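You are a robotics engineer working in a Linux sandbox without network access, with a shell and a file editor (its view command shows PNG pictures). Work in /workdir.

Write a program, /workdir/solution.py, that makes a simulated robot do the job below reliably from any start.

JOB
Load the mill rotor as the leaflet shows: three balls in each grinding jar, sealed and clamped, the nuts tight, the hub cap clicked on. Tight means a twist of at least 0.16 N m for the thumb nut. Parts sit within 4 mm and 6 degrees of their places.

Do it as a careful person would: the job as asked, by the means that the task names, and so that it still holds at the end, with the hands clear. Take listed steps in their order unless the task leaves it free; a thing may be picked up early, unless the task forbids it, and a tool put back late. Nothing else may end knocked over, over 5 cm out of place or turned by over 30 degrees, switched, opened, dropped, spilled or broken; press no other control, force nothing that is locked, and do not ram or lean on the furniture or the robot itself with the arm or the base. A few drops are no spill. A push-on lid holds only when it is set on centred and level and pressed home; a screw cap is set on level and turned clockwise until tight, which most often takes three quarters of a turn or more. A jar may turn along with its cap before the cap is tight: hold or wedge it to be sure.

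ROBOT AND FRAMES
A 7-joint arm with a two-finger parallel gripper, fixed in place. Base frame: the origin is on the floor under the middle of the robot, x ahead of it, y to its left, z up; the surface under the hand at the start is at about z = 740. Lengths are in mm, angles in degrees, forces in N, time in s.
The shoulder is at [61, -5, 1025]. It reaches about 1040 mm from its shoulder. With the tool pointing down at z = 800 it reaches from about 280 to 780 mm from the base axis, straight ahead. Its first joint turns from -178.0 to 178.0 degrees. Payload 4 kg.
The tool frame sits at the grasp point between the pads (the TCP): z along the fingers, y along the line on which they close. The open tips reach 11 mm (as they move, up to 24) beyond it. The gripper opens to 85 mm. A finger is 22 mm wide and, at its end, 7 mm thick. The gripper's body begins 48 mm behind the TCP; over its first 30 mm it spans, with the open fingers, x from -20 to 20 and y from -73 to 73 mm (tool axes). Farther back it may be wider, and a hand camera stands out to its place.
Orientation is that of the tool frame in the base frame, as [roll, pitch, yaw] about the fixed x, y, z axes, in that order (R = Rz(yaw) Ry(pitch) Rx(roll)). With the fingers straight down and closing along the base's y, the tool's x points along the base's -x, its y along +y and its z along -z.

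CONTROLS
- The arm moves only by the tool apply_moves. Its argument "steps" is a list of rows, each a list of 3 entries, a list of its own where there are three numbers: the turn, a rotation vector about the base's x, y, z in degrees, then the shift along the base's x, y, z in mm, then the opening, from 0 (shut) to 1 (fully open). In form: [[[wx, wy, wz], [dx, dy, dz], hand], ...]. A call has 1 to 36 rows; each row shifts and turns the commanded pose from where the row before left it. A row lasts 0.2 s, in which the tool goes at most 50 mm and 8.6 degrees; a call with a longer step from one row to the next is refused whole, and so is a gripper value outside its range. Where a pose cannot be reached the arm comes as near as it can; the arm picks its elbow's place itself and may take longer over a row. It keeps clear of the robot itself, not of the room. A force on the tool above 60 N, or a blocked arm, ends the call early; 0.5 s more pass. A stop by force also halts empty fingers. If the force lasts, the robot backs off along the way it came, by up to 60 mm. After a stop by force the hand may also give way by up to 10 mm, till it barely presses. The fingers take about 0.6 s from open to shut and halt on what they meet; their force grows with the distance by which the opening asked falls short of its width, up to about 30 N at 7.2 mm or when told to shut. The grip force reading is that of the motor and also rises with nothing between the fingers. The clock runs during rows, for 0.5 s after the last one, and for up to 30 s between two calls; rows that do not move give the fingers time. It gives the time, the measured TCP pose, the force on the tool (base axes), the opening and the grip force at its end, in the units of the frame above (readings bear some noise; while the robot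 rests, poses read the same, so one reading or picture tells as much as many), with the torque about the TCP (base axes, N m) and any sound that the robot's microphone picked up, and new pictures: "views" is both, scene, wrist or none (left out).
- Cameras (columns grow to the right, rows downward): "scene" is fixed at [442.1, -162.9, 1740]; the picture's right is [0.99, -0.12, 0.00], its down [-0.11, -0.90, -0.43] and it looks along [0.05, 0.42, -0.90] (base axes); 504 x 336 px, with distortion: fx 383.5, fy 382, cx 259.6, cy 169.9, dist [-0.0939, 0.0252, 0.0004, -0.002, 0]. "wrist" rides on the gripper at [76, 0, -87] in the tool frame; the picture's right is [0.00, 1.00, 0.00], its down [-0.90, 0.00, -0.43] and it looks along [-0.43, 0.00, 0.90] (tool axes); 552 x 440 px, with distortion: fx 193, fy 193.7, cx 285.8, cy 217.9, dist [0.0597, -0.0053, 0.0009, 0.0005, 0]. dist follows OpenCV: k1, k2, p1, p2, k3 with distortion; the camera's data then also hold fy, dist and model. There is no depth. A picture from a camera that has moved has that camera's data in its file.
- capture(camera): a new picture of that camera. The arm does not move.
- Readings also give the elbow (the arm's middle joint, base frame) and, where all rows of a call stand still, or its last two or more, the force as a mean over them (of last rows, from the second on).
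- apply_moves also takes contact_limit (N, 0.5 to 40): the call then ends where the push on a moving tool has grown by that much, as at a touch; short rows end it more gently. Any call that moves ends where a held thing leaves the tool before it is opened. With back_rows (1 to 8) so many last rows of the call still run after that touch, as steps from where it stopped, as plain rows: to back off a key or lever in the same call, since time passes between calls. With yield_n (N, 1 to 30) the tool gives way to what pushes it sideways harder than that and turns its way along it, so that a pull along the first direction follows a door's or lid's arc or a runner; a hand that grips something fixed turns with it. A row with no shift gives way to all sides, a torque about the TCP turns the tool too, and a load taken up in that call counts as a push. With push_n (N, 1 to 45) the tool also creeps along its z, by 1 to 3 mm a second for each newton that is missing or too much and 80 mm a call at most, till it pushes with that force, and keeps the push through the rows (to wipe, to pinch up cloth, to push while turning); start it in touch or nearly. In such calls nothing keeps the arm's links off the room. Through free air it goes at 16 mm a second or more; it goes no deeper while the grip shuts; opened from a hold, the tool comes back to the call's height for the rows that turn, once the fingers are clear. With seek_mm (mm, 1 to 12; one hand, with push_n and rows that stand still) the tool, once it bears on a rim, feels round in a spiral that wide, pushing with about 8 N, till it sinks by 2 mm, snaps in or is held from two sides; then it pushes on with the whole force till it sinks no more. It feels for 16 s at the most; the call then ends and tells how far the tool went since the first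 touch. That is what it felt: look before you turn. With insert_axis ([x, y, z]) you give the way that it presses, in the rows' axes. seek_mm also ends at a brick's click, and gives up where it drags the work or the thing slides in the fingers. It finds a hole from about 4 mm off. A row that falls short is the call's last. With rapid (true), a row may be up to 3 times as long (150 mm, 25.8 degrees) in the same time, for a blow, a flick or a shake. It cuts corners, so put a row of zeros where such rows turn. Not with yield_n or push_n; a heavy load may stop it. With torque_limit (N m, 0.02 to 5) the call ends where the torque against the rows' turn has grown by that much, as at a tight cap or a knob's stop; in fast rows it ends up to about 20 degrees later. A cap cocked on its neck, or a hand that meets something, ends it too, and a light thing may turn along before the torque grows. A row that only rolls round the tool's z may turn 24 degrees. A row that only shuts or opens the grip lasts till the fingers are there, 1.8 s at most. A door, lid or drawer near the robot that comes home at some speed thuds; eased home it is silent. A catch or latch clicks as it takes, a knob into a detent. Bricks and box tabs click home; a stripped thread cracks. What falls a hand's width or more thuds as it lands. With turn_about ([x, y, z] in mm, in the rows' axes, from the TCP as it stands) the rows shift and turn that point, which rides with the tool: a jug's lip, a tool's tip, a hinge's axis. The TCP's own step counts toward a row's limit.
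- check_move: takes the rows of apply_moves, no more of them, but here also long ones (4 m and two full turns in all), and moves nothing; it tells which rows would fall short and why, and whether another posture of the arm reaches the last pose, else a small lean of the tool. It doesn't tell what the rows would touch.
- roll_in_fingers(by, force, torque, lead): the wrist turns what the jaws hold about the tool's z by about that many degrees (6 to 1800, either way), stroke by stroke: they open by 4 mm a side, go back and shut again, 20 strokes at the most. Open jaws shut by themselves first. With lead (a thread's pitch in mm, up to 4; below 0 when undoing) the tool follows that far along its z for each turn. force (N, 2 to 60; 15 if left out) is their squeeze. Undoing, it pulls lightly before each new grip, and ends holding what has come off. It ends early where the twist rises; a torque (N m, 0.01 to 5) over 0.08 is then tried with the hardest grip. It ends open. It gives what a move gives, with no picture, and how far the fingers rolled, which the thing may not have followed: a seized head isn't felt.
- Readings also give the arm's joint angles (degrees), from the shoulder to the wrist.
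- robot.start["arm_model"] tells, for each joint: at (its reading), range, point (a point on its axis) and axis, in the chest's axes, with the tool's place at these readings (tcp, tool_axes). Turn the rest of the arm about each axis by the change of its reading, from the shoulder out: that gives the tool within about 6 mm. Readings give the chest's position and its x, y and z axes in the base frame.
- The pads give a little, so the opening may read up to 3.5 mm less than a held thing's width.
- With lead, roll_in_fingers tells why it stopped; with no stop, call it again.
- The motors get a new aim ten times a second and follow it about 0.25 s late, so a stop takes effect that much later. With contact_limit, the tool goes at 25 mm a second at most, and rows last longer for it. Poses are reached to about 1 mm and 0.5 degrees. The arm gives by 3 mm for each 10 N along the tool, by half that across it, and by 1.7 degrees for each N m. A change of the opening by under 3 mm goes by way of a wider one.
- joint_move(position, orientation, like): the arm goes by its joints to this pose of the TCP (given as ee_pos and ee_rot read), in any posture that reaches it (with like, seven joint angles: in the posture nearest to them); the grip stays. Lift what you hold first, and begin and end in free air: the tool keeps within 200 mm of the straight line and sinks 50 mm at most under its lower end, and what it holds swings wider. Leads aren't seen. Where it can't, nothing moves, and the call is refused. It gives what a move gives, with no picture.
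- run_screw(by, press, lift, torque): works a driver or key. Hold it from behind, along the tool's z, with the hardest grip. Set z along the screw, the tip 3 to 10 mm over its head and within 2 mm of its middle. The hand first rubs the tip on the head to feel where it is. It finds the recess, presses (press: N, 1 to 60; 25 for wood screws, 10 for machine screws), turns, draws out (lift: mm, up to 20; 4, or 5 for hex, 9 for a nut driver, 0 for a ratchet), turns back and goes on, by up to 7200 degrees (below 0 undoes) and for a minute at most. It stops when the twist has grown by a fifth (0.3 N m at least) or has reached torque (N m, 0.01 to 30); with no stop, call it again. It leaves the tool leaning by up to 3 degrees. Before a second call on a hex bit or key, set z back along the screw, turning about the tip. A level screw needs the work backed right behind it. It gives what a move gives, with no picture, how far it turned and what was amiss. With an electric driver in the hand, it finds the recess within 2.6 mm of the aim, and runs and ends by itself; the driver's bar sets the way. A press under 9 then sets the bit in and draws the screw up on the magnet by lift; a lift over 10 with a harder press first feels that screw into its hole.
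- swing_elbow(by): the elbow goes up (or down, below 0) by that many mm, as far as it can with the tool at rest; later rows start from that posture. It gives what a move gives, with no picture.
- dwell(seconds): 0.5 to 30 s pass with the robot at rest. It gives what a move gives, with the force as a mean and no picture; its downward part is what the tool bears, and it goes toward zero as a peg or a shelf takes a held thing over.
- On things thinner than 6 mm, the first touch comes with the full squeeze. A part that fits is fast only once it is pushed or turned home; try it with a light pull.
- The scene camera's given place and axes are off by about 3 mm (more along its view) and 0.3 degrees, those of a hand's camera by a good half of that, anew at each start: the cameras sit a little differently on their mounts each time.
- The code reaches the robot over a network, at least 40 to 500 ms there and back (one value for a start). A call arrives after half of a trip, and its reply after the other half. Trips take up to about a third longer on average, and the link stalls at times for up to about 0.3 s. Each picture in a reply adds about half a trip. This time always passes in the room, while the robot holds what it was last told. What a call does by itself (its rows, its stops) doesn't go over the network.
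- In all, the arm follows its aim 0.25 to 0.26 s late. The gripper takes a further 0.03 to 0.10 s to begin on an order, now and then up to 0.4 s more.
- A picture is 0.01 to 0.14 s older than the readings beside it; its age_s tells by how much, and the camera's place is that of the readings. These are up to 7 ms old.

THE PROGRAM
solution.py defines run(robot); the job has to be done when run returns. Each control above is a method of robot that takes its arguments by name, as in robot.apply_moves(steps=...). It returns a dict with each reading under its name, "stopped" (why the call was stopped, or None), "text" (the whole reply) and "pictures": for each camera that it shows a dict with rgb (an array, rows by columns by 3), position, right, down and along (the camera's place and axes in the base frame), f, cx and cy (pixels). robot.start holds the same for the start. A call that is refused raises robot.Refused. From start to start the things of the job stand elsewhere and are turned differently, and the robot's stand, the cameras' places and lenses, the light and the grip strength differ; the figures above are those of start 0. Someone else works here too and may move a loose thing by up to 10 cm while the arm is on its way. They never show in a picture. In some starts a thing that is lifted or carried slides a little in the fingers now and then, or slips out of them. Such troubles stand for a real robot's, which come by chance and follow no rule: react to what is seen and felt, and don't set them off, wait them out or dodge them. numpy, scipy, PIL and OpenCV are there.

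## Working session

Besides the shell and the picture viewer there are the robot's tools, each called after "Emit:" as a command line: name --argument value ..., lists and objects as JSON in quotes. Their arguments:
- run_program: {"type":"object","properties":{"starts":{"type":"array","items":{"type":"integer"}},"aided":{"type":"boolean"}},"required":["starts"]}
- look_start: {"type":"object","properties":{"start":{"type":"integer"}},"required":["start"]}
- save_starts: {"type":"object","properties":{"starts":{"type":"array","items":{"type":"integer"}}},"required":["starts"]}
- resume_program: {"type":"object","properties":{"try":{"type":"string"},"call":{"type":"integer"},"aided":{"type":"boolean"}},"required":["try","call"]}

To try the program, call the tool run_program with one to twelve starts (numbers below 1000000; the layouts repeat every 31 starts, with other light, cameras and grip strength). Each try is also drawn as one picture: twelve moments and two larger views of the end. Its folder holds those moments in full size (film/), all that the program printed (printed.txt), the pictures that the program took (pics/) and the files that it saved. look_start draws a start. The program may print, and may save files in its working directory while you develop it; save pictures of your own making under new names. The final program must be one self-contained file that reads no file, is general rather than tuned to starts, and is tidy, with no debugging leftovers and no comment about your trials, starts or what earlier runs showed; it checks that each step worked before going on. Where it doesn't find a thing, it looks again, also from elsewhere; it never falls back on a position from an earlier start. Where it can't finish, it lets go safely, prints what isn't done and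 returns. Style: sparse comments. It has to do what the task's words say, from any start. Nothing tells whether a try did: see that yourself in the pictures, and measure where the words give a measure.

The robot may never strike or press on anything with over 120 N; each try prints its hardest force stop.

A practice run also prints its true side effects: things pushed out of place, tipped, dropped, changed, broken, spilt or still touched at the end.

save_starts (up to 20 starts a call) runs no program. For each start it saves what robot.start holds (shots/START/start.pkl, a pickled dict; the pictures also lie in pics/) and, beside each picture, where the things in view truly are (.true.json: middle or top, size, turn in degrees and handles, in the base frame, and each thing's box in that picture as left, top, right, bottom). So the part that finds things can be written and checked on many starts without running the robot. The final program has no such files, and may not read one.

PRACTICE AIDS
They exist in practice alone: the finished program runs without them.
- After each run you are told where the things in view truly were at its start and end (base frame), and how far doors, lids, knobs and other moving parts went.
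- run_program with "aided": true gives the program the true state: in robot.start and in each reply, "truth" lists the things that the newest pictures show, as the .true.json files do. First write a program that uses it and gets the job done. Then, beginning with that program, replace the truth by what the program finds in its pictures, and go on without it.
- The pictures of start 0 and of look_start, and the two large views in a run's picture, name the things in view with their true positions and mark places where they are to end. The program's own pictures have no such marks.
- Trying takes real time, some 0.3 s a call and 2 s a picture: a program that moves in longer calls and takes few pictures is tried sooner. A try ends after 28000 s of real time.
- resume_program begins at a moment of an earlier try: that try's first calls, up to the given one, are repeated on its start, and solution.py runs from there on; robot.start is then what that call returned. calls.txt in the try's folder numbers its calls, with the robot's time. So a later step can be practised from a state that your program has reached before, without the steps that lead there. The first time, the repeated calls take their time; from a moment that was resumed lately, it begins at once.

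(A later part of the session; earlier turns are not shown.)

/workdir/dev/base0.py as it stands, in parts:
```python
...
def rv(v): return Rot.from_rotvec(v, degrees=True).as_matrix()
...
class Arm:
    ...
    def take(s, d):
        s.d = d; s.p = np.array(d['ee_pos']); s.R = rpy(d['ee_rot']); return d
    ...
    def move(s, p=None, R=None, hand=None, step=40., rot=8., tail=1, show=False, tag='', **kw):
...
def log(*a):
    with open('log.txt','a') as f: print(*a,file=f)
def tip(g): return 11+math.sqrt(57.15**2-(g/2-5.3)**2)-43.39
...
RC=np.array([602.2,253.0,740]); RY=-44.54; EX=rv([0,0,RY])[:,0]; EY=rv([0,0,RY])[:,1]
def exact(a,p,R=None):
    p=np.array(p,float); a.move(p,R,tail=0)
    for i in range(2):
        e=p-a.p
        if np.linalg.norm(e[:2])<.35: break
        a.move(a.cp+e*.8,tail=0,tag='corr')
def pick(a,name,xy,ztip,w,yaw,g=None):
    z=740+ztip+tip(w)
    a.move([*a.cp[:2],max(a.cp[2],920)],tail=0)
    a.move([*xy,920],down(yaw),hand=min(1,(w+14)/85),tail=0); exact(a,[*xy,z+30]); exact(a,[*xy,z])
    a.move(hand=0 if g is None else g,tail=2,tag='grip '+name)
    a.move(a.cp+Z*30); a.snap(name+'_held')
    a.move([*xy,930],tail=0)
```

View /workdir/v/a.png

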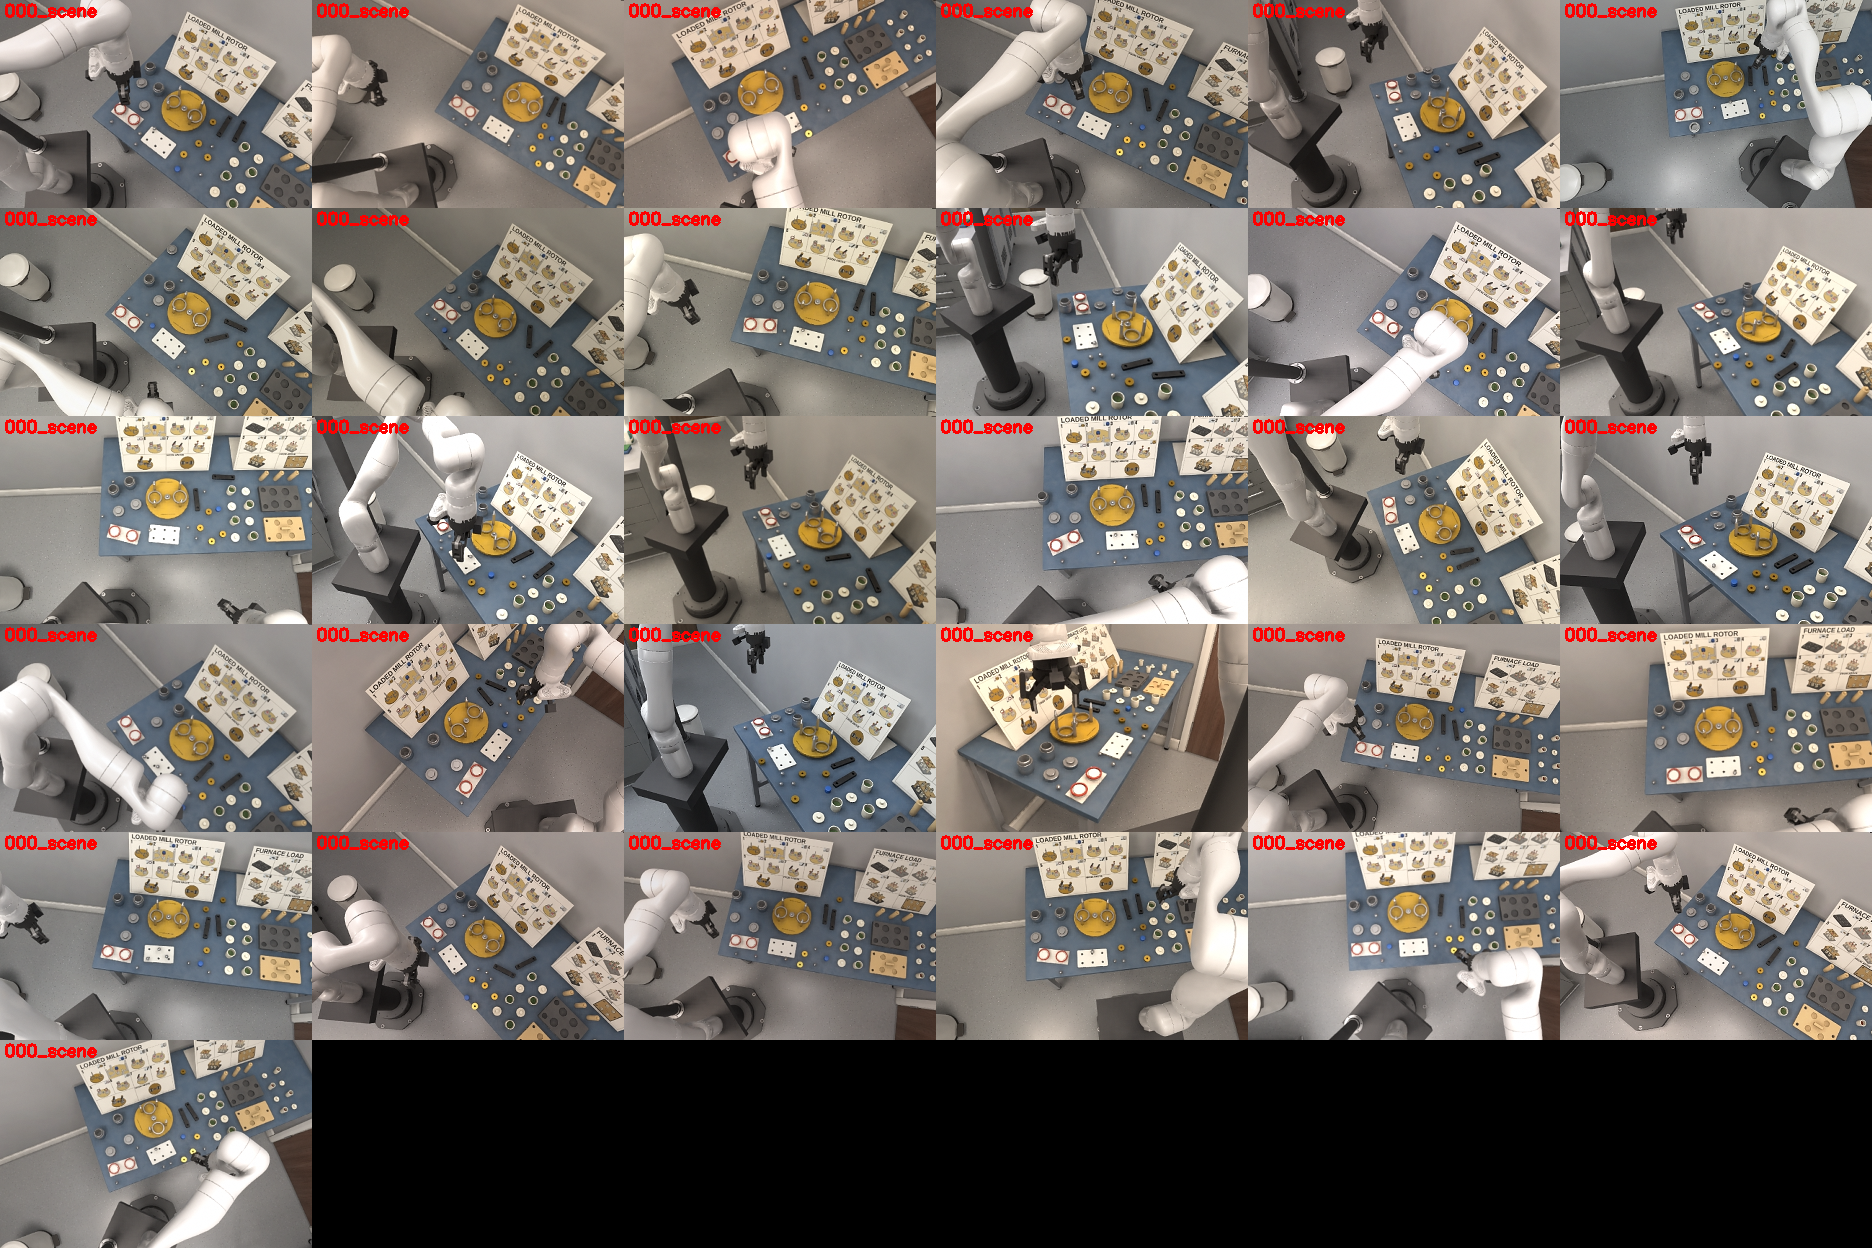

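```bash
cd /workdir; sed -n '/^def run/,$p' runs/008_start0/solution.py; tail -30 runs/008_start0/log.txt | cut -c1-400; sed -n '/^def run/,$p' runs/007_start0/solution.py
```

```text
def run(robot):
    a = Arm(robot)
    pick(a,'nut0',(569.3,53.2),3,28,-135)
    c=RC-58*EX-43*EY
    a.move([*c[:2],930],down(RY-90)); z=740+116+3+tip(28)
    exact(a,[*c[:2],z+8]); a.snap('nut0_over')
    a.move(a.cp-Z*20,step=1,tail=0,contact_limit=4,tag=f'nut down {z:.1f}')
    a.move(a.cp-Z*2,tag='nut press'); a.snap('nut0_on')
    for i in range(12):
        a.move(a.cp-Z*.15,rv([0,0,-20])@a.cR,rot=20,tail=1,tag=f'turn {i}',torque_limit=.25)
    a.snap('nut0_turned')
    for i in range(4):
        d=a.take(robot.roll_in_fingers(by=720,force=20,torque=.22,lead=1.0)); brief(d); a.sync(); a.snap(f'nut0_roll{i}')
        if i==0: log(d['text'])
        if d['stopped']: break
    a.move(a.cp+Z*30,hand=.5); a.snap('nut0_done')
    pick(a,'nut1',(639.3,92.2),3,28,-135)
    c=RC-58*EX+43*EY
    a.move([*c[:2],930],down(RY-90)); z=740+116+3+tip(28)
    exact(a,[*c[:2],z+8]); a.snap('nut1_over')
    a.move(a.cp-Z*20,step=1,tail=0,contact_limit=4,tag=f'nut down {z:.1f}')
    for i in range(4):
        d=a.take(robot.roll_in_fingers(by=1800,force=20,torque=.22,lead=1.0)); brief(d); a.sync(); a.snap(f'nut1_roll{i}')
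        if d['stopped']: break
    a.move(a.cp+Z*30,hand=.5); a.snap('nut1_done')
gripper_force: 0.2
joint angles: [41.8, 41.6, 21.9, 80.9, -15.7, 61.2, -31.6]
elbow: [272.4, 182.0, 1338.2]
chest position: [-0.0, 0.0, 1024.9]
chest axes: [[1.0, 0.0, 0.0], [0.0, 1.0, 0.0], [0.0, 0.0, 1.0]]
fingers rolled: 720.0
strokes: 6
{'stopped': None, 'time_s': 605.3, 'ee_pos': [531.7, 264.2, 871.1], 'ee_rot': [178.7, 0.1, -15.1], 'ft_force': [-0.1, -0.4, -0.3], 'mean force': [-0.13, 0.11, 0.17], 'ft_torque': [-0.03, 0.0, 0.01], 'finger_gap': 42.0, 'gripper_force': 0.0, 'fingers rolled': 720.0, 'strokes': 6}
{'stopped': 'the twist at the wrist rose to the torque asked for', 'time_s': 648.4, 'ee_pos': [532.0, 265.6, 870.2], 'ee_rot': [178.8, -1.5, -79.0], 'ft_force': [0.2, -0.6, 0.1], 'mean force': [-0.12, -0.01, 0.1], 'ft_torque': [-0.02, 0.03, 0.0], 'finger_gap': 42.0, 'gripper_force': 0.1, 'fingers rolled': 471.0, 'strokes': 5}
 [532.  265.6 900.2] err [-1.8 -0.7  0.7] [-0.04  0.2  -0.01]  650.5 F [0.4, 0.8, 0.2] [0.0, -0.02, -0.02] g 43.0 0.1 {}
 [532.  265.6 920. ] err [ 0.3 -0.9  0.2] [-0.02  0.1  -0.1 ]  651.9 F [-0.5, 0.2, -1.0] [0.0, -0.03, 0.0] g 43.0 0.0 {}
 [639.3  92.2 920. ] err [ 0.   0.  -0.4] [-0.14 -0.    0.1 ]  656.1 F [0.1, -0.7, -0.6] [0.02, 0.01, 0.01] g 43.0 0.1 {}
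 [639.3  92.2 797.1] err [ 1.4 -2.   0.4] [-0.28  0.   -0.1 ]  657.7 F [-0.7, -0.4, -0.1] [-0.01, 0.01, -0.01] g 43.0 0.2 {}
corr [638.2  93.8 796.8] err [ 1.2 -1.   1.3] [-0.21 -0.07  0.  ]  658.7 F [-0.9, 0.3, -0.1] [0.01, 0.01, -0.02] g 43.0 0.0 {}
corr [638.1  93.3 796. ] err [ 1.6 -0.6  0.8] [-0.21 -0.07 -0.1 ]  659.8 F [0.4, -0.4, -0.7] [-0.02, -0.02, 0.0] g 43.0 0.0 {}
 [639.3  92.2 767.1] err [ 1.  -0.6 -0.1] [-0.21 -0.07 -0.1 ]  660.9 F [-0.4, 0.0, 0.6] [0.02, -0.02, -0.05] g 43.0 0.1 {}
corr [638.5  92.7 767.2] err [0.7 0.1 0.3] [-0.21 -0.07  0.  ]  661.9 F [-0.5, -0.5, 0.6] [0.0, -0.03, -0.02] g 43.0 0.0 {}
corr [638.6  92.2 766.8] err [0.6 0.5 0.9] [-0.21 -0.07  0.  ]  662.9 F [0.5, 0.0, 0.0] [0.0, 0.0, -0.01] g 43.0 0.0 {}
grip nut1 [638.6  92.2 766.8] err [0.6 0.4 1. ] [-0.21 -0.07 -0.1 ]  664.5 F [1.6, 0.3, 0.1] [0.0, -0.01, 0.0] g 27.4 29.7 {}
 [638.6  92.2 796.8] err [0.2 0.5 1.6] [-0.21 -0.07 -0.1 ]  665.7 F [0.9, -0.4, -0.1] [0.01, -0.01, 0.0] g 27.4 30.0 {}
 [639.3  92.2 930. ] err [-1.1  0.9  0.8] [-0.21  0.07  0.  ]  667.7 F [0.4, 0.2, -0.5] [-0.02, 0.03, -0.04] g 27.4 29.9 {}
 [591.  324.3 930. ] err [0.1 0.5 0.1] [-0.07  0.07  0.14]  669.9 F [0.3, 0.0, -1.3] [-0.01, 0.0, -0.03] g 27.4 30.4 {}
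 [591.  324.3 891.1] err [-0.5  0.2  0.3] [-0.14 -0.    0.14]  671.1 F [-0.7, -0.3, -0.8] [0.03, 0.03, -0.01] g 27.4 29.8 {}
corr [591.4 324.2 890.8] err [-0.   0.2  0.4] [-0.14 -0.    0.14]  672.1 F [0.4, 0.5, -0.8] [0.01, 0.02, 0.0] g 27.4 29.7 {}
corr [591.1 324.1 890.8] err [0.2 0.4 0.5] [-0.14 -0.    0.14]  673.1 F [0.7, -0.3, -0.2] [0.01, 0.01, 0.01] g 27.4 30.0 {}
nut down 883.1 [591.1 324.1 870.8] err [-0.1 -0.  12.5] [-0.14 -0.    0.14] CONTACT9 a 676.2 F [-0.3, 0.8, -2.1] [0.03, 0.05, -0.01] g 27.4 30.0 {}
{'stopped': None, 'time_s': 738.5, 'ee_pos': [592.3, 325.3, 880.7], 'ee_rot': [179.7, -0.3, -144.8], 'ft_force': [0.4, -1.0, 0.4], 'mean force': [0.08, -0.18, 0.04], 'ft_torque': [0.02, -0.02, 0.0], 'finger_gap': 41.8, 'gripper_force': 0.0, 'fingers rolled': 910.0, 'strokes': 6}
{'stopped': None, 'time_s': 810.3, 'ee_pos': [592.5, 325.5, 877.9], 'ee_rot': [179.8, 0.3, -145.5], 'ft_force': [0.3, -0.2, 0.0], 'mean force': [0.17, -0.02, 0.0], 'ft_torque': [0.02, 0.0, -0.02], 'finger_gap': 41.8, 'gripper_force': 0.1, 'fingers rolled': 900.0, 'strokes': 6}
{'stopped': 'the twist at the wrist rose to the torque asked for', 'time_s': 849.3, 'ee_pos': [592.4, 324.7, 876.5], 'ee_rot': [-179.5, 0.4, -67.8], 'ft_force': [0.2, 0.8, 0.6], 'mean force': [-0.01, -0.08, 0.03], 'ft_torque': [0.0, -0.01, -0.03], 'finger_gap': 42.9, 'gripper_force': 0.1, 'fingers rolled': 322.0, 'strokes': 4}
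 [592.4 324.7 906.5] err [-0.1 -1.2  0.5] [ 0.04 -0.09 -0.  ]  850.9 F [-0.9, 0.3, 0.1] [0.03, 0.02, 0.03] g 42.9 0.0 {}
def run(robot):
    a = Arm(robot)
    a.move(a.cp+Z*80); a.move([560,60,920], down(-135)); a.move([610,30,900])
    for g in (85,52,28,0):
        a.move([590,-10,740+tip(g)+6],down(-90) if 0 else down(-45),hand=g/85,tail=3) if 0 else a.move([400,360,900],down(-135),hand=g/85,tail=2)
        a.move([365,365,740+tip(g)+6],down(-45),hand=g/85,tail=2) if 0 else a.move([368,372,740+tip(g)+6],hand=g/85,tail=2)
        a.move(a.cp-Z*10,step=.5,tail=0,contact_limit=3,tag=f'touch {g} {740+tip(g):.1f}')
        a.move(a.cp-Z*3,tag='touch more')
        a.move(a.cp+Z*15)
    pick(a,'jar1',(499.8,396.5),26,52,-135)
    put(a,'jar1',RC+58*EX,24+26,52,62,over=20)
    for k,(xy,z) in enumerate((((394.8,169),2),((373.8,123),2),((625.3,-38),2))):
        pick(a,f'ball{k}',xy,z,16,-135)
        c=RC-58*EX
        a.move([*c[:2],930],down(RY-90)); exact(a,[*c[:2],740+79+3+tip(16)]); a.snap(f'ball{k}_over')
        a.move(hand=24/85,tag='ball drop'); a.move(a.cp+Z*20);  a.snap(f'ball{k}_done')
    a.move(a.cp+Z*30,hand=1); a.move(a.cp-EY*65);  a.snap('balls')
    for k,(xy,s) in enumerate((((374.9,234.7),-1),((317,292),1))):
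        pick(a,f'ring{k}',xy,14.5,54,-45-90*0)
        put(a,f'ring{k}',RC+s*58*EX,68-1.5,54,64,over=18,lim=3)
    for k,(xy,s) in enumerate((((427.9,298.2),-1),((426,420.3),1))):
        pick(a,f'lid{k}',xy,3 if k==0 else 15.5,53 if k==0 else 27,-135)
        put(a,f'lid{k}',RC+s*58*EX,73+(3 if k==0 else 15.5),53 if k==0 else 27,63 if k==0 else 37)
    pick(a,'bar0',(771.2,157.1),2,22,-42.05-90)
    a.move([700,150,930])
    put(a,'bar0',RC-58*EX,96+2,22,32,over=26)
    a.snap('scene','scene')
```

```bash
cd /workdir; cp dev/base0.py solution.py; cat >> solution.py <<'E'
def pose(h,t=0):
    return rv([0,0,h])@rv([0,-t,0])@np.diag([1.,-1,-1])
def rows(a,R,tag,**kw):
    t=a.d['time_s']; d=a.take(a.r.apply_moves(steps=R,**kw))
    log(tag,len(R),'dt',round(d['time_s']-t,1),a.p,d['ee_rot'],'j7',d['joint angles'][6],'F',d['ft_force'],d.get('mean force'),'T',d['ft_torque'],'g',d['finger_gap'],d['gripper_force'],d['stopped'],d.get('heard'))
    return d
def run(robot):
    a = Arm(robot); O=[0,0,0]
    a.move(a.cp,pose(100),rot=20); a.move([569,53,950],pose(10),rot=8)
    pick(a,'nut0',(569.3,53.2),3,28,-135)
    c=RC-58*EX-43*EY
    a.move([*c[:2],930],pose(100)); a.move([*c[:2],930],pose(180)); z=740+116+3+tip(28)
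    exact(a,[*c[:2],z+8])
    d=a.move(a.cp-Z*20,step=1,tail=0,contact_limit=4,tag=f'nut down {z:.1f}'); log(d['text'])
    a.move([*a.cp[:2],z-1.5],tag='press')
    G=25/85; W=36/85
    rows(a,[[O,O,G]]*3,'light')
    for k in range(6):
        d=rows(a,[[[0,0,-24],[0,0,-24/360*1.25],G]]*13,f'turn{k}',torque_limit=.15)
        if d['stopped']: log(d['text']); break
        rows(a,[[O,O,W]],'open')
        rows(a,[[[0,0,24],O,W]]*13+[[O,O,W],[O,O,G]],'back',rapid=k%2==1)
    rows(a,[[O,O,0]]*2,'firm')
    for k in range(4):
        d=rows(a,[[[0,0,-20],[0,0,-20/360*1.25],0]]*2+[[O,O,0]]*2,f'coarse{k}',torque_limit=.1)
        if d['stopped']: log(d['text']); break
    for k in range(24):
        d=rows(a,[[[0,0,-7],[0,0,0],0]]+[[O,O,0]]*2,f'fine{k}')
    rows(a,[[O,O,W]]*2,'open'); rows(a,[[O,[0,0,30],W]],'up')
E
```

```text
(no output)
```

Emit:
run_program --starts '[0]'

```text
start 0: the program ran to its end; ended at 157 s after 71 calls; force stops 0; side effects: none; picture: runs/010_start0/film.png
truly, at the start (base frame, mm): mill rotor middle [604.0, 254.0, 798.0], turned -45.0 degrees; grinding jar middle [502.0, 368.0, 767.0], turned -32.0 degrees; grinding ball middle [462.0, 182.0, 756.0], turned 24.0 degrees; grinding ball middle [627.0, -37.0, 748.0], turned -100.0 degrees; grinding ball middle [396.0, 170.0, 748.0], turned 114.0 degrees; seal ring middle [318.0, 293.0, 758.0], turned 45.0 degrees; grinding jar lid middle [427.0, 421.0, 751.0], turned 151.0 degrees; clamp bar middle [773.0, 158.0, 746.0], turned -42.0 degrees; grinding jar middle [476.0, 488.0, 767.0], turned 153.0 degrees; grinding ball middle [275.0, 240.0, 748.0], turned -86.0 degrees; grinding ball middle [375.0, 124.0, 748.0], turned 78.0 degrees; grinding ball middle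 [698.0, 74.0, 748.0], turned 172.0 degrees; seal ring middle [376.0, 236.0, 758.0], turned 45.0 degrees; grinding jar lid middle [429.0, 299.0, 751.0], turned -60.0 degrees; clamp bar middle [835.0, 127.0, 746.0], turned -39.0 degrees; hub cap middle [536.0, -2.0, 749.0], turned -54.0 degrees
truly, at the end (base frame, mm): mill rotor middle [603.0, 254.0, 798.0], turned -44.0 degrees; grinding jar middle [502.0, 368.0, 767.0], turned -32.0 degrees; grinding ball middle [462.0, 182.0, 756.0], turned 24.0 degrees; grinding ball middle [627.0, -37.0, 748.0], turned -100.0 degrees; grinding ball middle [396.0, 170.0, 748.0], turned 114.0 degrees; seal ring middle [318.0, 293.0, 758.0], turned 45.0 degrees; grinding jar lid middle [427.0, 421.0, 751.0], turned 151.0 degrees; clamp bar middle [773.0, 158.0, 746.0], turned -42.0 degrees; grinding jar middle [476.0, 488.0, 767.0], turned 153.0 degrees; grinding ball middle [275.0, 240.0, 748.0], turned -86.0 degrees; grinding ball middle [375.0, 124.0, 748.0], turned 78.0 degrees; grinding ball middle [698.0, 74.0, 748.0], turned 172.0 degrees; seal ring middle [376.0, 236.0, 758.0], turned 45.0 degrees; grinding jar lid middle [429.0, 299.0, 751.0], turned -60.0 degrees; clamp bar middle [835.0, 127.0, 746.0], turned -39.0 degrees; hub cap middle [536.0, -2.0, 749.0], turned -54.0 degrees
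```

```bash
cd /workdir; tail -n +14 runs/010_start0/log.txt | grep -v -E '^(elbow|chest|joint angles)' | cut -c1-260
```

```text
 [530.7 263.  930. ] err [-0.5  0.7 -0.7] [ 0.12 -0.08  0.2 ]  22.8 F [-0.1, 0.3, -1.0] [-0.05, 0.0, 0.01] g 28.1 29.9 {}
 [530.7 263.  930. ] err [-0.4 -0.   0.5] [ 0.2  0.1 -0.3]  25.9 F [0.9, 0.0, -1.4] [-0.02, 0.02, -0.01] g 28.1 29.5 {}
 [530.7 263.  891.1] err [ 1.3 -0.5  1.2] [0.3 0.1 0.2]  26.9 F [-0.4, 0.0, -0.1] [0.03, -0.01, 0.03] g 28.1 29.5 {}
corr [529.7 263.5 890.1] err [ 0.8 -1.1  0.7] [0.2 0.1 0.2]  27.9 F [-0.7, -0.1, 0.3] [0.03, 0.05, 0.02] g 28.1 30.1 {}
corr [529.8 264.  890.4] err [ 0.8 -0.6  0.2] [0.2 0.1 0.2]  28.9 F [0.2, -0.2, -0.7] [0.0, 0.02, 0.01] g 28.1 30.2 {}
nut down 883.1 [529.8 264.  870.4] err [ 0.3  0.  13.2] [0.2 0.1 0.2] stopped in row 10: the force on the tool changed by as much  31.7 F [0.2, 0.0, -0.4] [0.0, -0.02, 0.01] g 28.1 29.9 {}
time_s: 31.7
ee_pos: [530.1, 264.0, 883.6]
ee_rot: [179.8, -0.1, -179.8]
ft_force: [0.2, 0.0, -0.4]
ft_torque: [0.0, -0.02, 0.01]
finger_gap: 28.1
gripper_force: 29.9
joints allow a turn about the tool's z of: [360.0, -60.0]
stopped in row 10: the force on the tool changed by as much as was asked; the commanded pose now lies on the row's line, as far along as the tool got
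press [530.1 264.  881.6] err [-0.1 -0.1  1.9] [ 0.2 -0.1 -0. ]  32.9 F [0.1, 1.2, 2.9] [0.05, 0.02, 0.01] g 28.1 29.9 {}
light 3 dt 1.4 [530.1 264.  883.3] [-179.9, 0.0, -179.8] j7 149.2 F [-0.7, -0.1, 3.2] [-0.7, 0.1, 3.42] T [-0.01, -0.01, -0.03] g 28.1 13.1 None None
turn0 13 dt 5.7 [530.5 263.1 881.9] [-179.8, -0.2, -132.1] j7 -116.7 F [-1.7, 0.0, 3.9] None T [-0.02, 0.03, -0.02] g 27.6 10.1 None None
open 1 dt 1.6 [530.7 263.5 881.8] [-179.7, -0.2, -132.2] j7 -117.0 F [0.2, -0.1, 0.4] [0.0, 0.23, 0.6] T [0.01, -0.01, 0.02] g 36.4 0.1 None thud
back 15 dt 6.1 [529.7 263.7 879.5] [-179.9, 0.0, 180.0] j7 111.7 F [-0.1, 0.0, -0.1] [-0.05, 0.0, 0.17] T [0.03, -0.03, 0.02] g 25.1 0.0 None None
turn1 13 dt 5.2 [529.2 264.5 879.1] [179.9, -0.1, -132.2] j7 -120.9 F [0.2, 0.0, -0.6] None T [0.0, -0.02, -0.02] g 25.1 0.1 None None
open 1 dt 1.2 [529.3 264.2 878.9] [179.8, -0.1, -132.1] j7 -120.7 F [-0.4, 0.1, -0.2] [0.05, -0.27, 0.17] T [-0.02, 0.0, 0.01] g 36.5 0.2 None None
back 15 dt 5.8 [529.1 263.9 878.4] [-179.8, -0.1, -179.9] j7 112.3 F [0.0, 0.3, 0.1] [0.02, -0.4, 0.16] T [-0.03, 0.0, 0.01] g 25.3 0.0 None None
turn2 13 dt 5.3 [529.6 264.6 877.6] [-179.9, 0.1, -132.1] j7 -122.9 F [0.0, -0.9, 0.0] None T [0.03, -0.01, -0.02] g 25.3 0.0 None None
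open 1 dt 1.2 [529.6 264.1 877.1] [180.0, 0.1, -131.9] j7 -122.7 F [-1.0, -0.8, 0.1] [0.02, -0.32, 0.22] T [0.01, -0.01, 0.02] g 36.4 0.1 None None
back 15 dt 6.2 [530.  264.1 877.3] [-180.0, -0.1, -179.9] j7 114.6 F [-0.2, 0.4, 0.2] [0.03, -0.34, 0.18] T [-0.02, 0.01, 0.01] g 25.2 0.0 None None
turn3 13 dt 5.4 [529.9 263.5 877.2] [-180.0, -0.2, -132.2] j7 -120.3 F [0.2, 0.1, 0.2] None T [0.02, -0.01, 0.01] g 25.2 0.2 None None
open 1 dt 1.2 [529.5 263.5 876.4] [-180.0, -0.2, -132.1] j7 -120.2 F [-0.3, 0.6, -0.9] [-0.02, -0.11, -0.09] T [0.04, 0.0, -0.02] g 36.3 0.1 None None
back 15 dt 5.7 [530.1 264.2 875.3] [-179.8, 0.0, -179.9] j7 114.3 F [0.2, 0.2, -0.7] [0.17, -0.46, 0.29] T [0.03, -0.04, 0.01] g 25.3 0.1 None None
turn4 13 dt 5.3 [530.1 264.6 874.8] [-179.9, -0.2, -131.9] j7 -120.1 F [0.0, -0.5, -0.6] None T [0.04, -0.03, 0.03] g 25.3 0.0 None None
open 1 dt 1.2 [530.2 264.5 874.8] [-179.9, -0.1, -132.0] j7 -120.2 F [0.3, -0.4, 0.0] [-0.12, 0.08, -0.05] T [0.01, 0.03, 0.0] g 36.4 0.1 None None
back 15 dt 6.2 [529.6 264.7 874.9] [-179.9, 0.0, -179.9] j7 114.1 F [0.7, 0.0, 0.0] [0.13, -0.21, 0.26] T [0.0, 0.03, 0.01] g 25.3 0.1 None None
turn5 13 dt 5.3 [529.2 263.4 873.2] [179.9, -0.1, -132.0] j7 -119.9 F [0.0, -0.9, -0.3] None T [0.01, -0.02, 0.0] g 25.3 0.0 None None
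open 1 dt 1.2 [529.4 263.4 873.5] [179.9, -0.2, -131.9] j7 -119.9 F [0.0, 0.4, -0.2] [0.16, 0.22, -0.07] T [-0.02, 0.02, 0.03] g 36.2 0.1 None None
back 15 dt 5.9 [529.7 263.9 873.7] [-179.8, 0.1, 179.8] j7 112.0 F [0.0, 0.8, -0.9] [0.16, -0.2, 0.32] T [0.01, -0.02, -0.01] g 25.4 0.1 None None
firm 2 dt 1.6 [529.7 264.2 873.9] [-179.8, 0.1, 179.8] j7 112.0 F [0.9, 1.6, -0.3] [-0.12, 0.56, -0.06] T [0.07, -0.02, 0.04] g 7.3 29.5 None None
coarse0 4 dt 2.1 [529.5 265.6 873.7] [179.8, -0.3, 140.1] j7 86.8 F [1.1, 3.3, -0.6] [1.74, 3.31, 0.14] T [0.09, -0.01, 0.04] g 7.8 29.8 None None
coarse1 4 dt 2.1 [531.7 265.3 873.7] [179.8, -0.2, 99.9] j7 63.2 F [2.1, 3.8, -0.1] [2.2, 4.22, 0.16] T [0.08, -0.04, 0.05] g 7.8 30.0 None None
coarse2 4 dt 2.1 [531.5 263.4 873.8] [179.7, -0.5, 59.8] j7 40.5 F [2.2, 0.9, 1.0] [2.49, 0.42, 0.98] T [0.04, -0.05, 0.0] g 7.1 29.3 None None
coarse3 4 dt 2.5 [530.2 263.  873.9] [179.9, -0.4, 19.8] j7 16.9 F [2.2, -2.7, 2.1] [1.04, -2.32, 1.84] T [-0.04, -0.05, 0.05] g 7.5 29.7 None None
fine0 3 dt 1.5 [530.1 263.2 873.9] [179.9, -0.1, 12.9] j7 10.6 F [1.2, -2.2, 1.6] [1.77, -2.34, 2.05] T [-0.03, -0.01, 0.05] g 7.5 30.0 None None
fine1 3 dt 1.4 [530.3 263.5 873.8] [179.8, -0.2, 6.0] j7 4.4 F [0.4, -2.3, 2.8] [0.43, -2.22, 2.83] T [-0.02, 0.01, 0.01] g 7.5 29.7 None None
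fine2 3 dt 1.4 [530.  264.  873.9] [179.9, -0.1, -1.1] j7 -2.0 F [1.3, -0.8, 3.1] [1.18, -0.95, 2.66] T [-0.03, -0.03, 0.06] g 7.4 29.6 None None
fine3 3 dt 1.3 [529.7 264.2 873.9] [179.9, -0.2, -8.1] j7 -8.2 F [0.0, 0.9, 0.1] [0.33, -0.5, 0.67] T [0.05, -0.04, 0.0] g 7.3 30.1 None None
fine4 3 dt 1.4 [529.7 264.5 873.9] [-179.9, -0.1, -15.0] j7 -13.8 F [-0.8, 0.9, 0.8] [-0.23, 0.5, -0.07] T [-0.03, -0.01, 0.07] g 7.3 29.7 None None
fine5 3 dt 1.4 [530.1 264.5 873.9] [-179.7, -0.1, -22.0] j7 -19.9 F [1.0, 2.2, 1.5] [0.36, 1.6, 1.84] T [0.04, -0.02, -0.01] g 7.3 30.2 None None
fine6 3 dt 1.4 [530.1 264.6 873.7] [-179.8, -0.2, -28.9] j7 -26.3 F [0.5, 1.8, 2.6] [0.18, 1.68, 2.8] T [0.04, -0.01, 0.01] g 6.9 29.4 None None
fine7 3 dt 1.4 [530.1 265.  873.7] [180.0, -0.1, -35.9] j7 -32.8 F [1.3, 2.8, 2.5] [1.27, 2.8, 2.38] T [0.06, -0.03, 0.05] g 7.7 29.6 None None
fine8 3 dt 1.4 [529.8 265.5 873.9] [-179.5, -0.1, -42.6] j7 -38.0 F [2.8, 3.9, 1.0] [2.94, 3.06, 0.5] T [0.08, -0.07, 0.04] g 7.7 29.6 None None
fine9 3 dt 1.4 [530.3 265.7 874. ] [-179.8, 0.2, -49.7] j7 -44.6 F [2.6, 3.7, 1.6] [1.82, 4.25, 1.75] T [0.07, -0.03, 0.01] g 7.7 29.5 None None
fine10 3 dt 1.4 [530.6 265.8 873.9] [-179.5, 0.1, -57.1] j7 -51.2 F [3.9, 4.3, 2.5] [3.47, 4.3, 1.87] T [0.1, -0.04, 0.03] g 7.2 29.8 None None
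fine11 3 dt 1.4 [531.  265.7 873.9] [-179.5, 0.1, -63.7] j7 -57.3 F [2.8, 3.6, 0.9] [3.32, 3.6, 1.96] T [0.05, -0.11, 0.07] g 7.6 29.5 None None
fine12 3 dt 1.5 [531.4 265.4 873.7] [-179.6, 0.1, -70.7] j7 -63.3 F [2.0, 2.3, 2.2] [3.2, 3.01, 2.22] T [0.06, -0.04, 0.06] g 7.6 30.2 None None
fine13 3 dt 1.4 [531.8 265.1 873.7] [-179.8, 0.1, -77.7] j7 -69.8 F [3.5, 3.7, 1.1] [3.3, 4.1, 1.7] T [0.11, -0.1, -0.02] g 7.6 29.9 None None
fine14 3 dt 1.4 [531.9 264.6 873.8] [-179.8, 0.0, -85.1] j7 -76.7 F [5.5, 2.6, 1.0] [5.08, 3.03, 1.18] T [0.05, -0.16, -0.02] g 7.6 30.2 None None
fine15 3 dt 1.4 [531.9 264.1 873.8] [-179.7, 0.3, -91.7] j7 -82.6 F [4.9, 2.6, 0.7] [4.42, 2.32, 1.63] T [0.06, -0.09, 0.07] g 7.2 29.9 None None
fine16 3 dt 1.5 [531.9 263.8 873.6] [-179.6, 0.1, -98.8] j7 -88.8 F [4.8, 2.5, 1.7] [4.67, 2.08, 1.33] T [0.04, -0.07, 0.04] g 7.5 29.5 None None
fine17 3 dt 1.4 [531.8 263.5 873.6] [-179.7, -0.1, -106.0] j7 -95.7 F [3.7, 2.4, 1.8] [4.13, 2.23, 1.68] T [0.03, -0.08, -0.01] g 7.5 30.1 None None
fine18 3 dt 1.4 [531.6 262.9 873.7] [-179.7, 0.1, -113.0] j7 -102.0 F [2.9, 1.7, 1.6] [3.57, 1.91, 1.76] T [0.06, -0.12, 0.0] g 7.5 29.5 None None
fine19 3 dt 1.3 [531.3 262.5 873.6] [-179.8, 0.3, -120.2] j7 -108.6 F [4.5, 1.4, 1.5] [3.88, 1.19, 1.66] T [-0.01, -0.11, 0.03] g 7.1 30.1 None None
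fine20 3 dt 1.5 [531.  262.6 873.6] [-179.8, 0.2, -127.0] j7 -114.6 F [1.6, -1.0, 3.5] [1.51, -0.28, 2.74] T [-0.01, 0.0, 0.09] g 7.7 29.6 None None
fine21 3 dt 1.4 [530.7 262.5 873.6] [-179.8, 0.1, -134.2] j7 -121.5 F [1.8, -1.9, 2.5] [3.04, -0.37, 1.7] T [-0.04, -0.1, -0.02] g 7.7 29.6 None None
fine22 3 dt 1.4 [530.5 262.6 873.6] [-179.7, -0.2, -140.9] j7 -128.2 F [1.8, -1.6, 0.3] [2.87, -1.51, 0.55] T [-0.05, -0.1, 0.01] g 7.7 29.7 None None
fine23 3 dt 1.5 [530.2 263.1 873.4] [-179.7, 0.1, -148.2] j7 -134.9 F [2.7, -2.0, 1.6] [2.54, -2.34, 1.3] T [-0.07, -0.06, -0.02] g 7.2 29.8 None None
open 2 dt 1.3 [529.6 264.9 873.5] [-180.0, -0.2, -148.2] j7 -135.4 F [0.5, 0.7, -0.8] [0.51, -0.44, 0.18] T [-0.01, -0.01, 0.02] g 36.1 0.1 None None
up 1 dt 1.1 [529.4 264.8 902.4] [-180.0, -0.1, -148.2] j7 -136.3 F [0.7, -0.2, -0.4] None T [-0.04, 0.0, -0.04] g 36.1 0.2 None None
```

View /workdir/runs/010_start0/film.png

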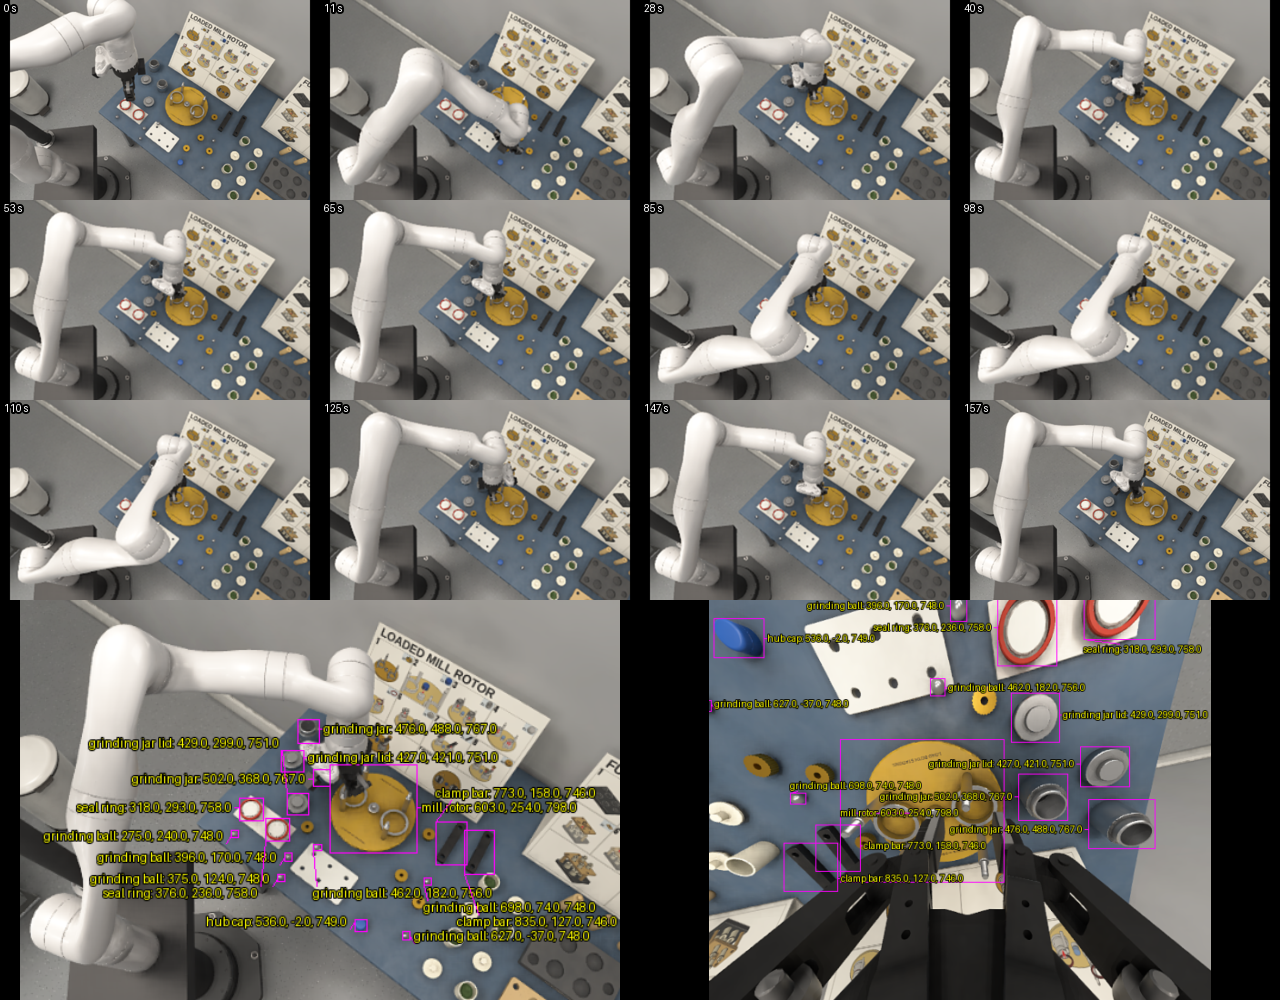

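```bash
cd /workdir; head -13 runs/010_start0/log.txt | cut -c1-200; grep -n -E 'nut down|nut press|^turn|corr|grip' runs/008_start0/log.txt | head -32 | cut -c1-220; cat runs/010_start0/printed.txt | tail -5
```

```text
 [ 382.5  203.8 1091.4] err [-0.2 -0.4  0.3] [0.08 0.12 0.  ]  2.1 F [-0.8, 0.1, 0.4] [-0.02, -0.01, -0.03] g 85.3 0.0 {}
 [569.  53. 950.] err [-0.6  0.1  1.3] [-0.13  0.18  0.1 ]  5.7 F [-0.4, -0.2, -0.1] [0.01, 0.02, 0.0] g 85.3 0.0 {}
 [569.  53. 950.] err [-0.8  0.4  1.5] [-0.23  0.16  0.2 ]  6.7 F [0.8, 0.7, 0.2] [-0.01, -0.02, -0.02] g 85.3 0.0 {}
 [569.3  53.2 920. ] err [-0.4 -0.5 -0.2] [ 0.   -0.14  0.1 ]  8.4 F [0.3, -0.5, 0.3] [0.02, -0.01, -0.01] g 42.4 0.0 {}
 [569.3  53.2 797.1] err [0.6 0.  0.6] [-0.07 -0.07 -0.1 ]  10.1 F [-0.2, -0.5, -0.6] [0.0, 0.0, -0.01] g 42.4 0.1 {}
corr [568.8  53.2 796.6] err [-0.4 -0.1 -0.1] [-0.   -0.14 -0.1 ]  11.1 F [0.4, -0.5, 1.1] [-0.02, -0.02, -0.02] g 42.4 0.0 {}
corr [569.5  53.3 797.1] err [ 0.1 -0.2 -0.4] [-0.   -0.14 -0.1 ]  12.1 F [0.0, 0.4, 0.9] [-0.03, -0.03, 0.0] g 42.4 0.0 {}
 [569.3  53.2 767.1] err [-1.4 -1.1 -0.4] [ 0.   0.  -0.1]  13.1 F [0.5, 0.4, -1.0] [0.02, 0.01, -0.01] g 42.4 0.0 {}
corr [570.4  54.1 767.4] err [-0.4  0.   0.2] [-0.   -0.14 -0.1 ]  14.2 F [1.0, -0.1, -0.6] [-0.01, 0.0, 0.01] g 42.4 0.0 {}
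corr [569.9  53.4 767. ] err [-0.9 -0.2  0.6] [-0.   -0.14 -0.1 ]  15.2 F [0.5, -1.0, 0.0] [-0.01, 0.02, -0.02] g 42.4 0.0 {}
grip nut0 [569.9  53.4 767. ] err [-0.9 -0.2  0.6] [-0.   -0.14 -0.1 ]  16.9 F [-0.4, -0.1, 0.0] [0.02, 0.0, -0.01] g 28.7 29.4 {}
 [569.9  53.4 797. ] err [-0.4  0.5 -0.3] [-0.   -0.14 -0.  ]  18.1 F [0.3, -0.7, -0.4] [-0.04, 0.04, -0.01] g 28.7 30.0 {}
 [569.3  53.2 930. ] err [-1.2 -1.  -0.8] [-0.   -0.14 -0.1 ]  20.3 F [1.6, -0.5, -0.5] [0.01, -0.01, 0.01] g 28.7 30.2 {}
4:corr [567.9  50.2 798. ] err [ 2.1  3.2 -1.3] [ 0.21 -0.07  0.1 ]  443.4 F [-0.4, -0.5, 0.5] [0.01, 0.01, -0.03] g 42.1 0.1 {}
5:corr [567.4  50.  798.4] err [ 1.5  2.4 -0.7] [ 0.21 -0.07  0.1 ]  444.4 F [0.3, 0.7, -0.6] [0.0, 0.02, 0.04] g 42.1 0.1 {}
7:corr [568.3  51.6 767.6] err [ 0.8  1.8 -0.1] [ 0.21 -0.07  0.1 ]  446.4 F [0.1, 0.1, -0.5] [0.04, -0.01, -0.02] g 42.1 0.0 {}
8:grip nut0 [568.3  51.6 767.6] err [ 0.9  1.8 -0.2] [0.14 0.   0.1 ]  448.0 F [-0.3, -0.2, 0.0] [0.02, -0.04, 0.0] g 28.8 30.1 {}
13:corr [529.1 261.5 890.4] err [ 2.5  1.6 -0. ] [0.14 0.   0.14]  455.4 F [-0.2, 0.7, -0.6] [-0.01, -0.02, 0.02] g 28.8 29.7 {}
14:corr [528.4 261.4 891. ] err [ 2.1  1.7 -0.5] [0.14 0.   0.14]  456.4 F [0.2, -0.4, 0.1] [-0.02, -0.01, 0.01] g 28.8 29.9 {}
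15:nut down 883.1 [528.4 261.4 871. ] err [ 1.5  0.3 11.9] [0.14 0.   0.14] CONTACT10  459.7 F [1.0, 0.4, 1.6] [-0.01, 0.03, -0.02] g 28.8 29.8 {}
16:nut press [529.9 261.7 880.9] err [0. 0. 2.] [-0.07 -0.07 -0.1 ]  460.9 F [-1.0, -2.1, 3.6] [-0.05, 0.03, 0.02] g 28.8 29.9 {}
17:turn 0 [529.9 261.7 880.8] err [-0.8  1.   2. ] [-0.13  0.05 -0.  ]  462.8 F [-0.3, -2.3, 4.2] [-0.03, 0.01, 0.04] g 28.8 30.1 {}
18:turn 1 [529.9 261.7 880.6] err [-0.7  1.9  2.3] [0.19 0.12 0.2 ]  464.0 F [-2.5, -0.7, 3.8] [-0.02, 0.03, 0.02] g 28.8 30.1 {}
19:turn 2 [529.9 261.7 880.4] err [-0.9  3.   1.9] [ 0.29 -0.07  0.3 ]  465.2 F [-2.0, 0.4, 3.1] [-0.06, 0.02, -0.05] g 28.6 29.8 {}
20:turn 3 [529.9 261.7 880.3] err [0.1 3.3 2.3] [ 0.3  -0.09  0.1 ]  466.5 F [-0.9, 3.2, 3.5] [0.08, 0.04, -0.03] g 28.6 30.2 {}
21:turn 4 [529.9 261.7 880.2] err [1.2 3.3 2.1] [ 0.45 -0.29  0.4 ]  467.7 F [0.2, 1.8, 2.7] [0.13, 0.02, 0.01] g 27.5 30.1 {}
22:turn 5 [529.9 261.7 880. ] err [1.7 3.6 2.2] [ 0.42 -0.4   0.1 ]  469.0 F [2.5, 1.2, 3.2] [0.14, 0.01, -0.01] g 27.5 29.6 {}
23:turn 6 [529.9 261.7 879.9] err [2.  3.5 2.3] [ 0.47 -0.44  0.4 ]  470.2 F [2.1, 4.5, 3.5] [0.09, -0.01, 0.02] g 27.5 29.6 {}
24:turn 7 [529.9 261.7 879.7] err [2.5 3.4 2.5] [ 0.29 -0.57  0.4 ]  471.6 F [4.7, 5.0, 4.0] [0.05, -0.12, 0.03] g 27.5 30.1 {}
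25:turn 8 [529.9 261.7 879.6] err [2.7 3.3 2.6] [ 0.15 -0.85  0.1 ]  472.9 F [5.8, 2.8, 3.5] [0.1, -0.11, 0.03] g 27.5 29.9 {}
26:turn 9 [529.9 261.7 879.4] err [3.  2.8 2.7] [ 0.17 -0.81  0.4 ]  474.4 F [6.7, 4.2, 2.9] [0.15, -0.11, -0.02] g 27.5 29.8 {}
27:turn 10 [529.9 261.7 879.3] err [3.3 2.3 2.5] [ 0.18 -0.79 -0.1 ]  475.8 F [6.6, 3.1, 1.5] [0.01, -0.17, -0.02] g 27.5 30.2 {}
28:turn 11 [529.9 261.7 879.1] err [3.2 1.9 2.6] [ 0.02 -0.73  0.1 ]  477.1 F [6.8, 3.8, 1.5] [-0.06, -0.13, 0.0] g 27.5 30.0 {}
29:{'stopped': None, 'time_s': 545.9, 'ee_pos': [531.6, 264.4, 873.1], 'ee_rot': [179.2, 0.1, -14.4], 'ft_force': [-0.4, 1.3, -0.4], 'mean force': [0.06, 0.05, 0.07], 'ft_torque': [0.0, -0.01, 0.01], 'finger_gap': 42.0, 
37:gripper_force: 0.2
44:{'stopped': None, 'time_s': 605.3, 'ee_pos': [531.7, 264.2, 871.1], 'ee_rot': [178.7, 0.1, -15.1], 'ft_force': [-0.1, -0.4, -0.3], 'mean force': [-0.13, 0.11, 0.17], 'ft_torque': [-0.03, 0.0, 0.01], 'finger_gap': 42.0
45:{'stopped': 'the twist at the wrist rose to the torque asked for', 'time_s': 648.4, 'ee_pos': [532.0, 265.6, 870.2], 'ee_rot': [178.8, -1.5, -79.0], 'ft_force': [0.2, -0.6, 0.1], 'mean force': [-0.12, -0.01, 0.1], 'ft
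50:corr [638.2  93.8 796.8] err [ 1.2 -1.   1.3] [-0.21 -0.07  0.  ]  658.7 F [-0.9, 0.3, -0.1] [0.01, 0.01, -0.02] g 43.0 0.0 {}
51:corr [638.1  93.3 796. ] err [ 1.6 -0.6  0.8] [-0.21 -0.07 -0.1 ]  659.8 F [0.4, -0.4, -0.7] [-0.02, -0.02, 0.0] g 43.0 0.0 {}
53:corr [638.5  92.7 767.2] err [0.7 0.1 0.3] [-0.21 -0.07  0.  ]  661.9 F [-0.5, -0.5, 0.6] [0.0, -0.03, -0.02] g 43.0 0.0 {}
54:corr [638.6  92.2 766.8] err [0.6 0.5 0.9] [-0.21 -0.07  0.  ]  662.9 F [0.5, 0.0, 0.0] [0.0, 0.0, -0.01] g 43.0 0.0 {}
55:grip nut1 [638.6  92.2 766.8] err [0.6 0.4 1. ] [-0.21 -0.07 -0.1 ]  664.5 F [1.6, 0.3, 0.1] [0.0, -0.01, 0.0] g 27.4 29.7 {}
60:corr [591.4 324.2 890.8] err [-0.   0.2  0.4] [-0.14 -0.    0.14]  672.1 F [0.4, 0.5, -0.8] [0.01, 0.02, 0.0] g 27.4 29.7 {}
61:corr [591.1 324.1 890.8] err [0.2 0.4 0.5] [-0.14 -0.    0.14]  673.1 F [0.7, -0.3, -0.2] [0.01, 0.01, 0.01] g 27.4 30.0 {}
62:nut down 883.1 [591.1 324.1 870.8] err [-0.1 -0.  12.5] [-0.14 -0.    0.14] CONTACT9 a 676.2 F [-0.3, 0.8, -2.1] [0.03, 0.05, -0.01] g 27.4 30.0 {}
```

```bash
cd /workdir; python3 - <<'E'
import pickle,glob,numpy as np
from scipy.spatial.transform import Rotation as Rot
np.set_printoptions(precision=2,suppress=True,linewidth=200)
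for f in sorted(glob.glob('runs/005_start0/rot*.pkl'))+sorted(glob.glob('runs/009_start22/w*.pkl'))[:4]+sorted(glob.glob('runs/009_start1/w*.pkl'))[:3]:
    d=pickle.load(open(f,'rb')); c=d['pic']; R=d['R']; A=np.array([c['right'],c['down'],c['along']]).T
    print(f[5:],d['p'],Rot.from_matrix(R).as_euler('xyz',degrees=True)[2].round(), (np.array(c['position'])-d['p'])@R, Rot.from_matrix(R.T@A).as_euler('xyz',degrees=True), np.array(c['position'])-d['p']-R@[76,0,-87])
print({k:v for k,v in c.items() if k!='rgb'})
E
```

```text
005_start0/rot0.pkl [589.6 240.4 898.7] 135.0 [ 76.08  -1.68 -87.31] [-25.45   0.04  90.  ] [-1.25 -1.13  0.3 ]
005_start0/rot1.pkl [590.1 240.1 899.5] 90.0 [ 74.86  -1.64 -87.37] [-25.46   0.07  90.02] [-1.64 -1.15  0.37]
005_start0/rot2.pkl [590.  240.8 899.6] 45.0 [ 74.27  -0.2  -87.04] [-25.48   0.04  90.02] [-1.36 -1.09  0.04]
005_start0/rot3.pkl [589.7 240.1 899.7] 0.0 [ 74.55   0.72 -87.37] [-25.49  -0.    89.94] [-1.45 -0.73  0.37]
005_start0/rot4.pkl [589.6 240.4 900.2] -45.0 [ 75.67   1.97 -87.37] [-25.51  -0.03  90.  ] [-1.63 -1.16  0.37]
005_start0/rot5.pkl [589.7 240.6 900.9] -90.0 [ 76.9    1.55 -87.27] [-25.49  -0.08  90.  ] [-1.55 -0.9   0.27]
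009_start22/w0.pkl [669.8 112.4 960.4] 10.0 [ 75.01  -1.26 -87.31] [-25.52  -0.01  90.02] [-1.23  1.06  0.13]
009_start22/w1.pkl [680.  113.8 910.5] 91.0 [ 75.85  -0.1  -88.13] [-25.41  -0.01  90.13] [-0.1  -0.15  1.13]
009_start22/w2.pkl [679.4 115.1 910.8] -70.0 [ 74.44  -0.89 -87.23] [-25.57   0.09  89.99] [0.29 1.77 0.23]
009_start22/w3.pkl [686.  -76.9 959.9] -7.0 [ 75.05  -0.97 -87.4 ] [-25.56   0.    90.11] [-0.88  1.08  0.22]
009_start1/w0.pkl [621.1 259.3 960.1] 25.0 [ 74.54   0.73 -88.  ] [-25.43   0.03  89.93] [-1.16 -1.34  0.73]
009_start1/w1.pkl [631.3 264.6 910.7] 105.0 [ 73.17  -0.15 -87.43] [-25.42   0.01  90.21] [ 0.59 -2.77  0.43]
009_start1/w2.pkl [630.9 264.9 910.2] -55.0 [ 76.91   0.89 -87.73] [-25.54   0.01  89.93] [-0.22 -1.25  0.74]
{'position': array([673.9, 201.5, 998.2]), 'right': array([-0.82, -0.57,  0.  ]), 'down': array([-0.51,  0.74,  0.43]), 'along': array([-0.25,  0.35, -0.9 ]), 'f': 193.0, 'cx': 285.8, 'cy': 217.9, 'fy': 193.7, 'dist': array([ 0.06, -0.01,  0.  ,  0.  ,  0.  ]), 'model': 'radial', 'age_s': 0.124}
```

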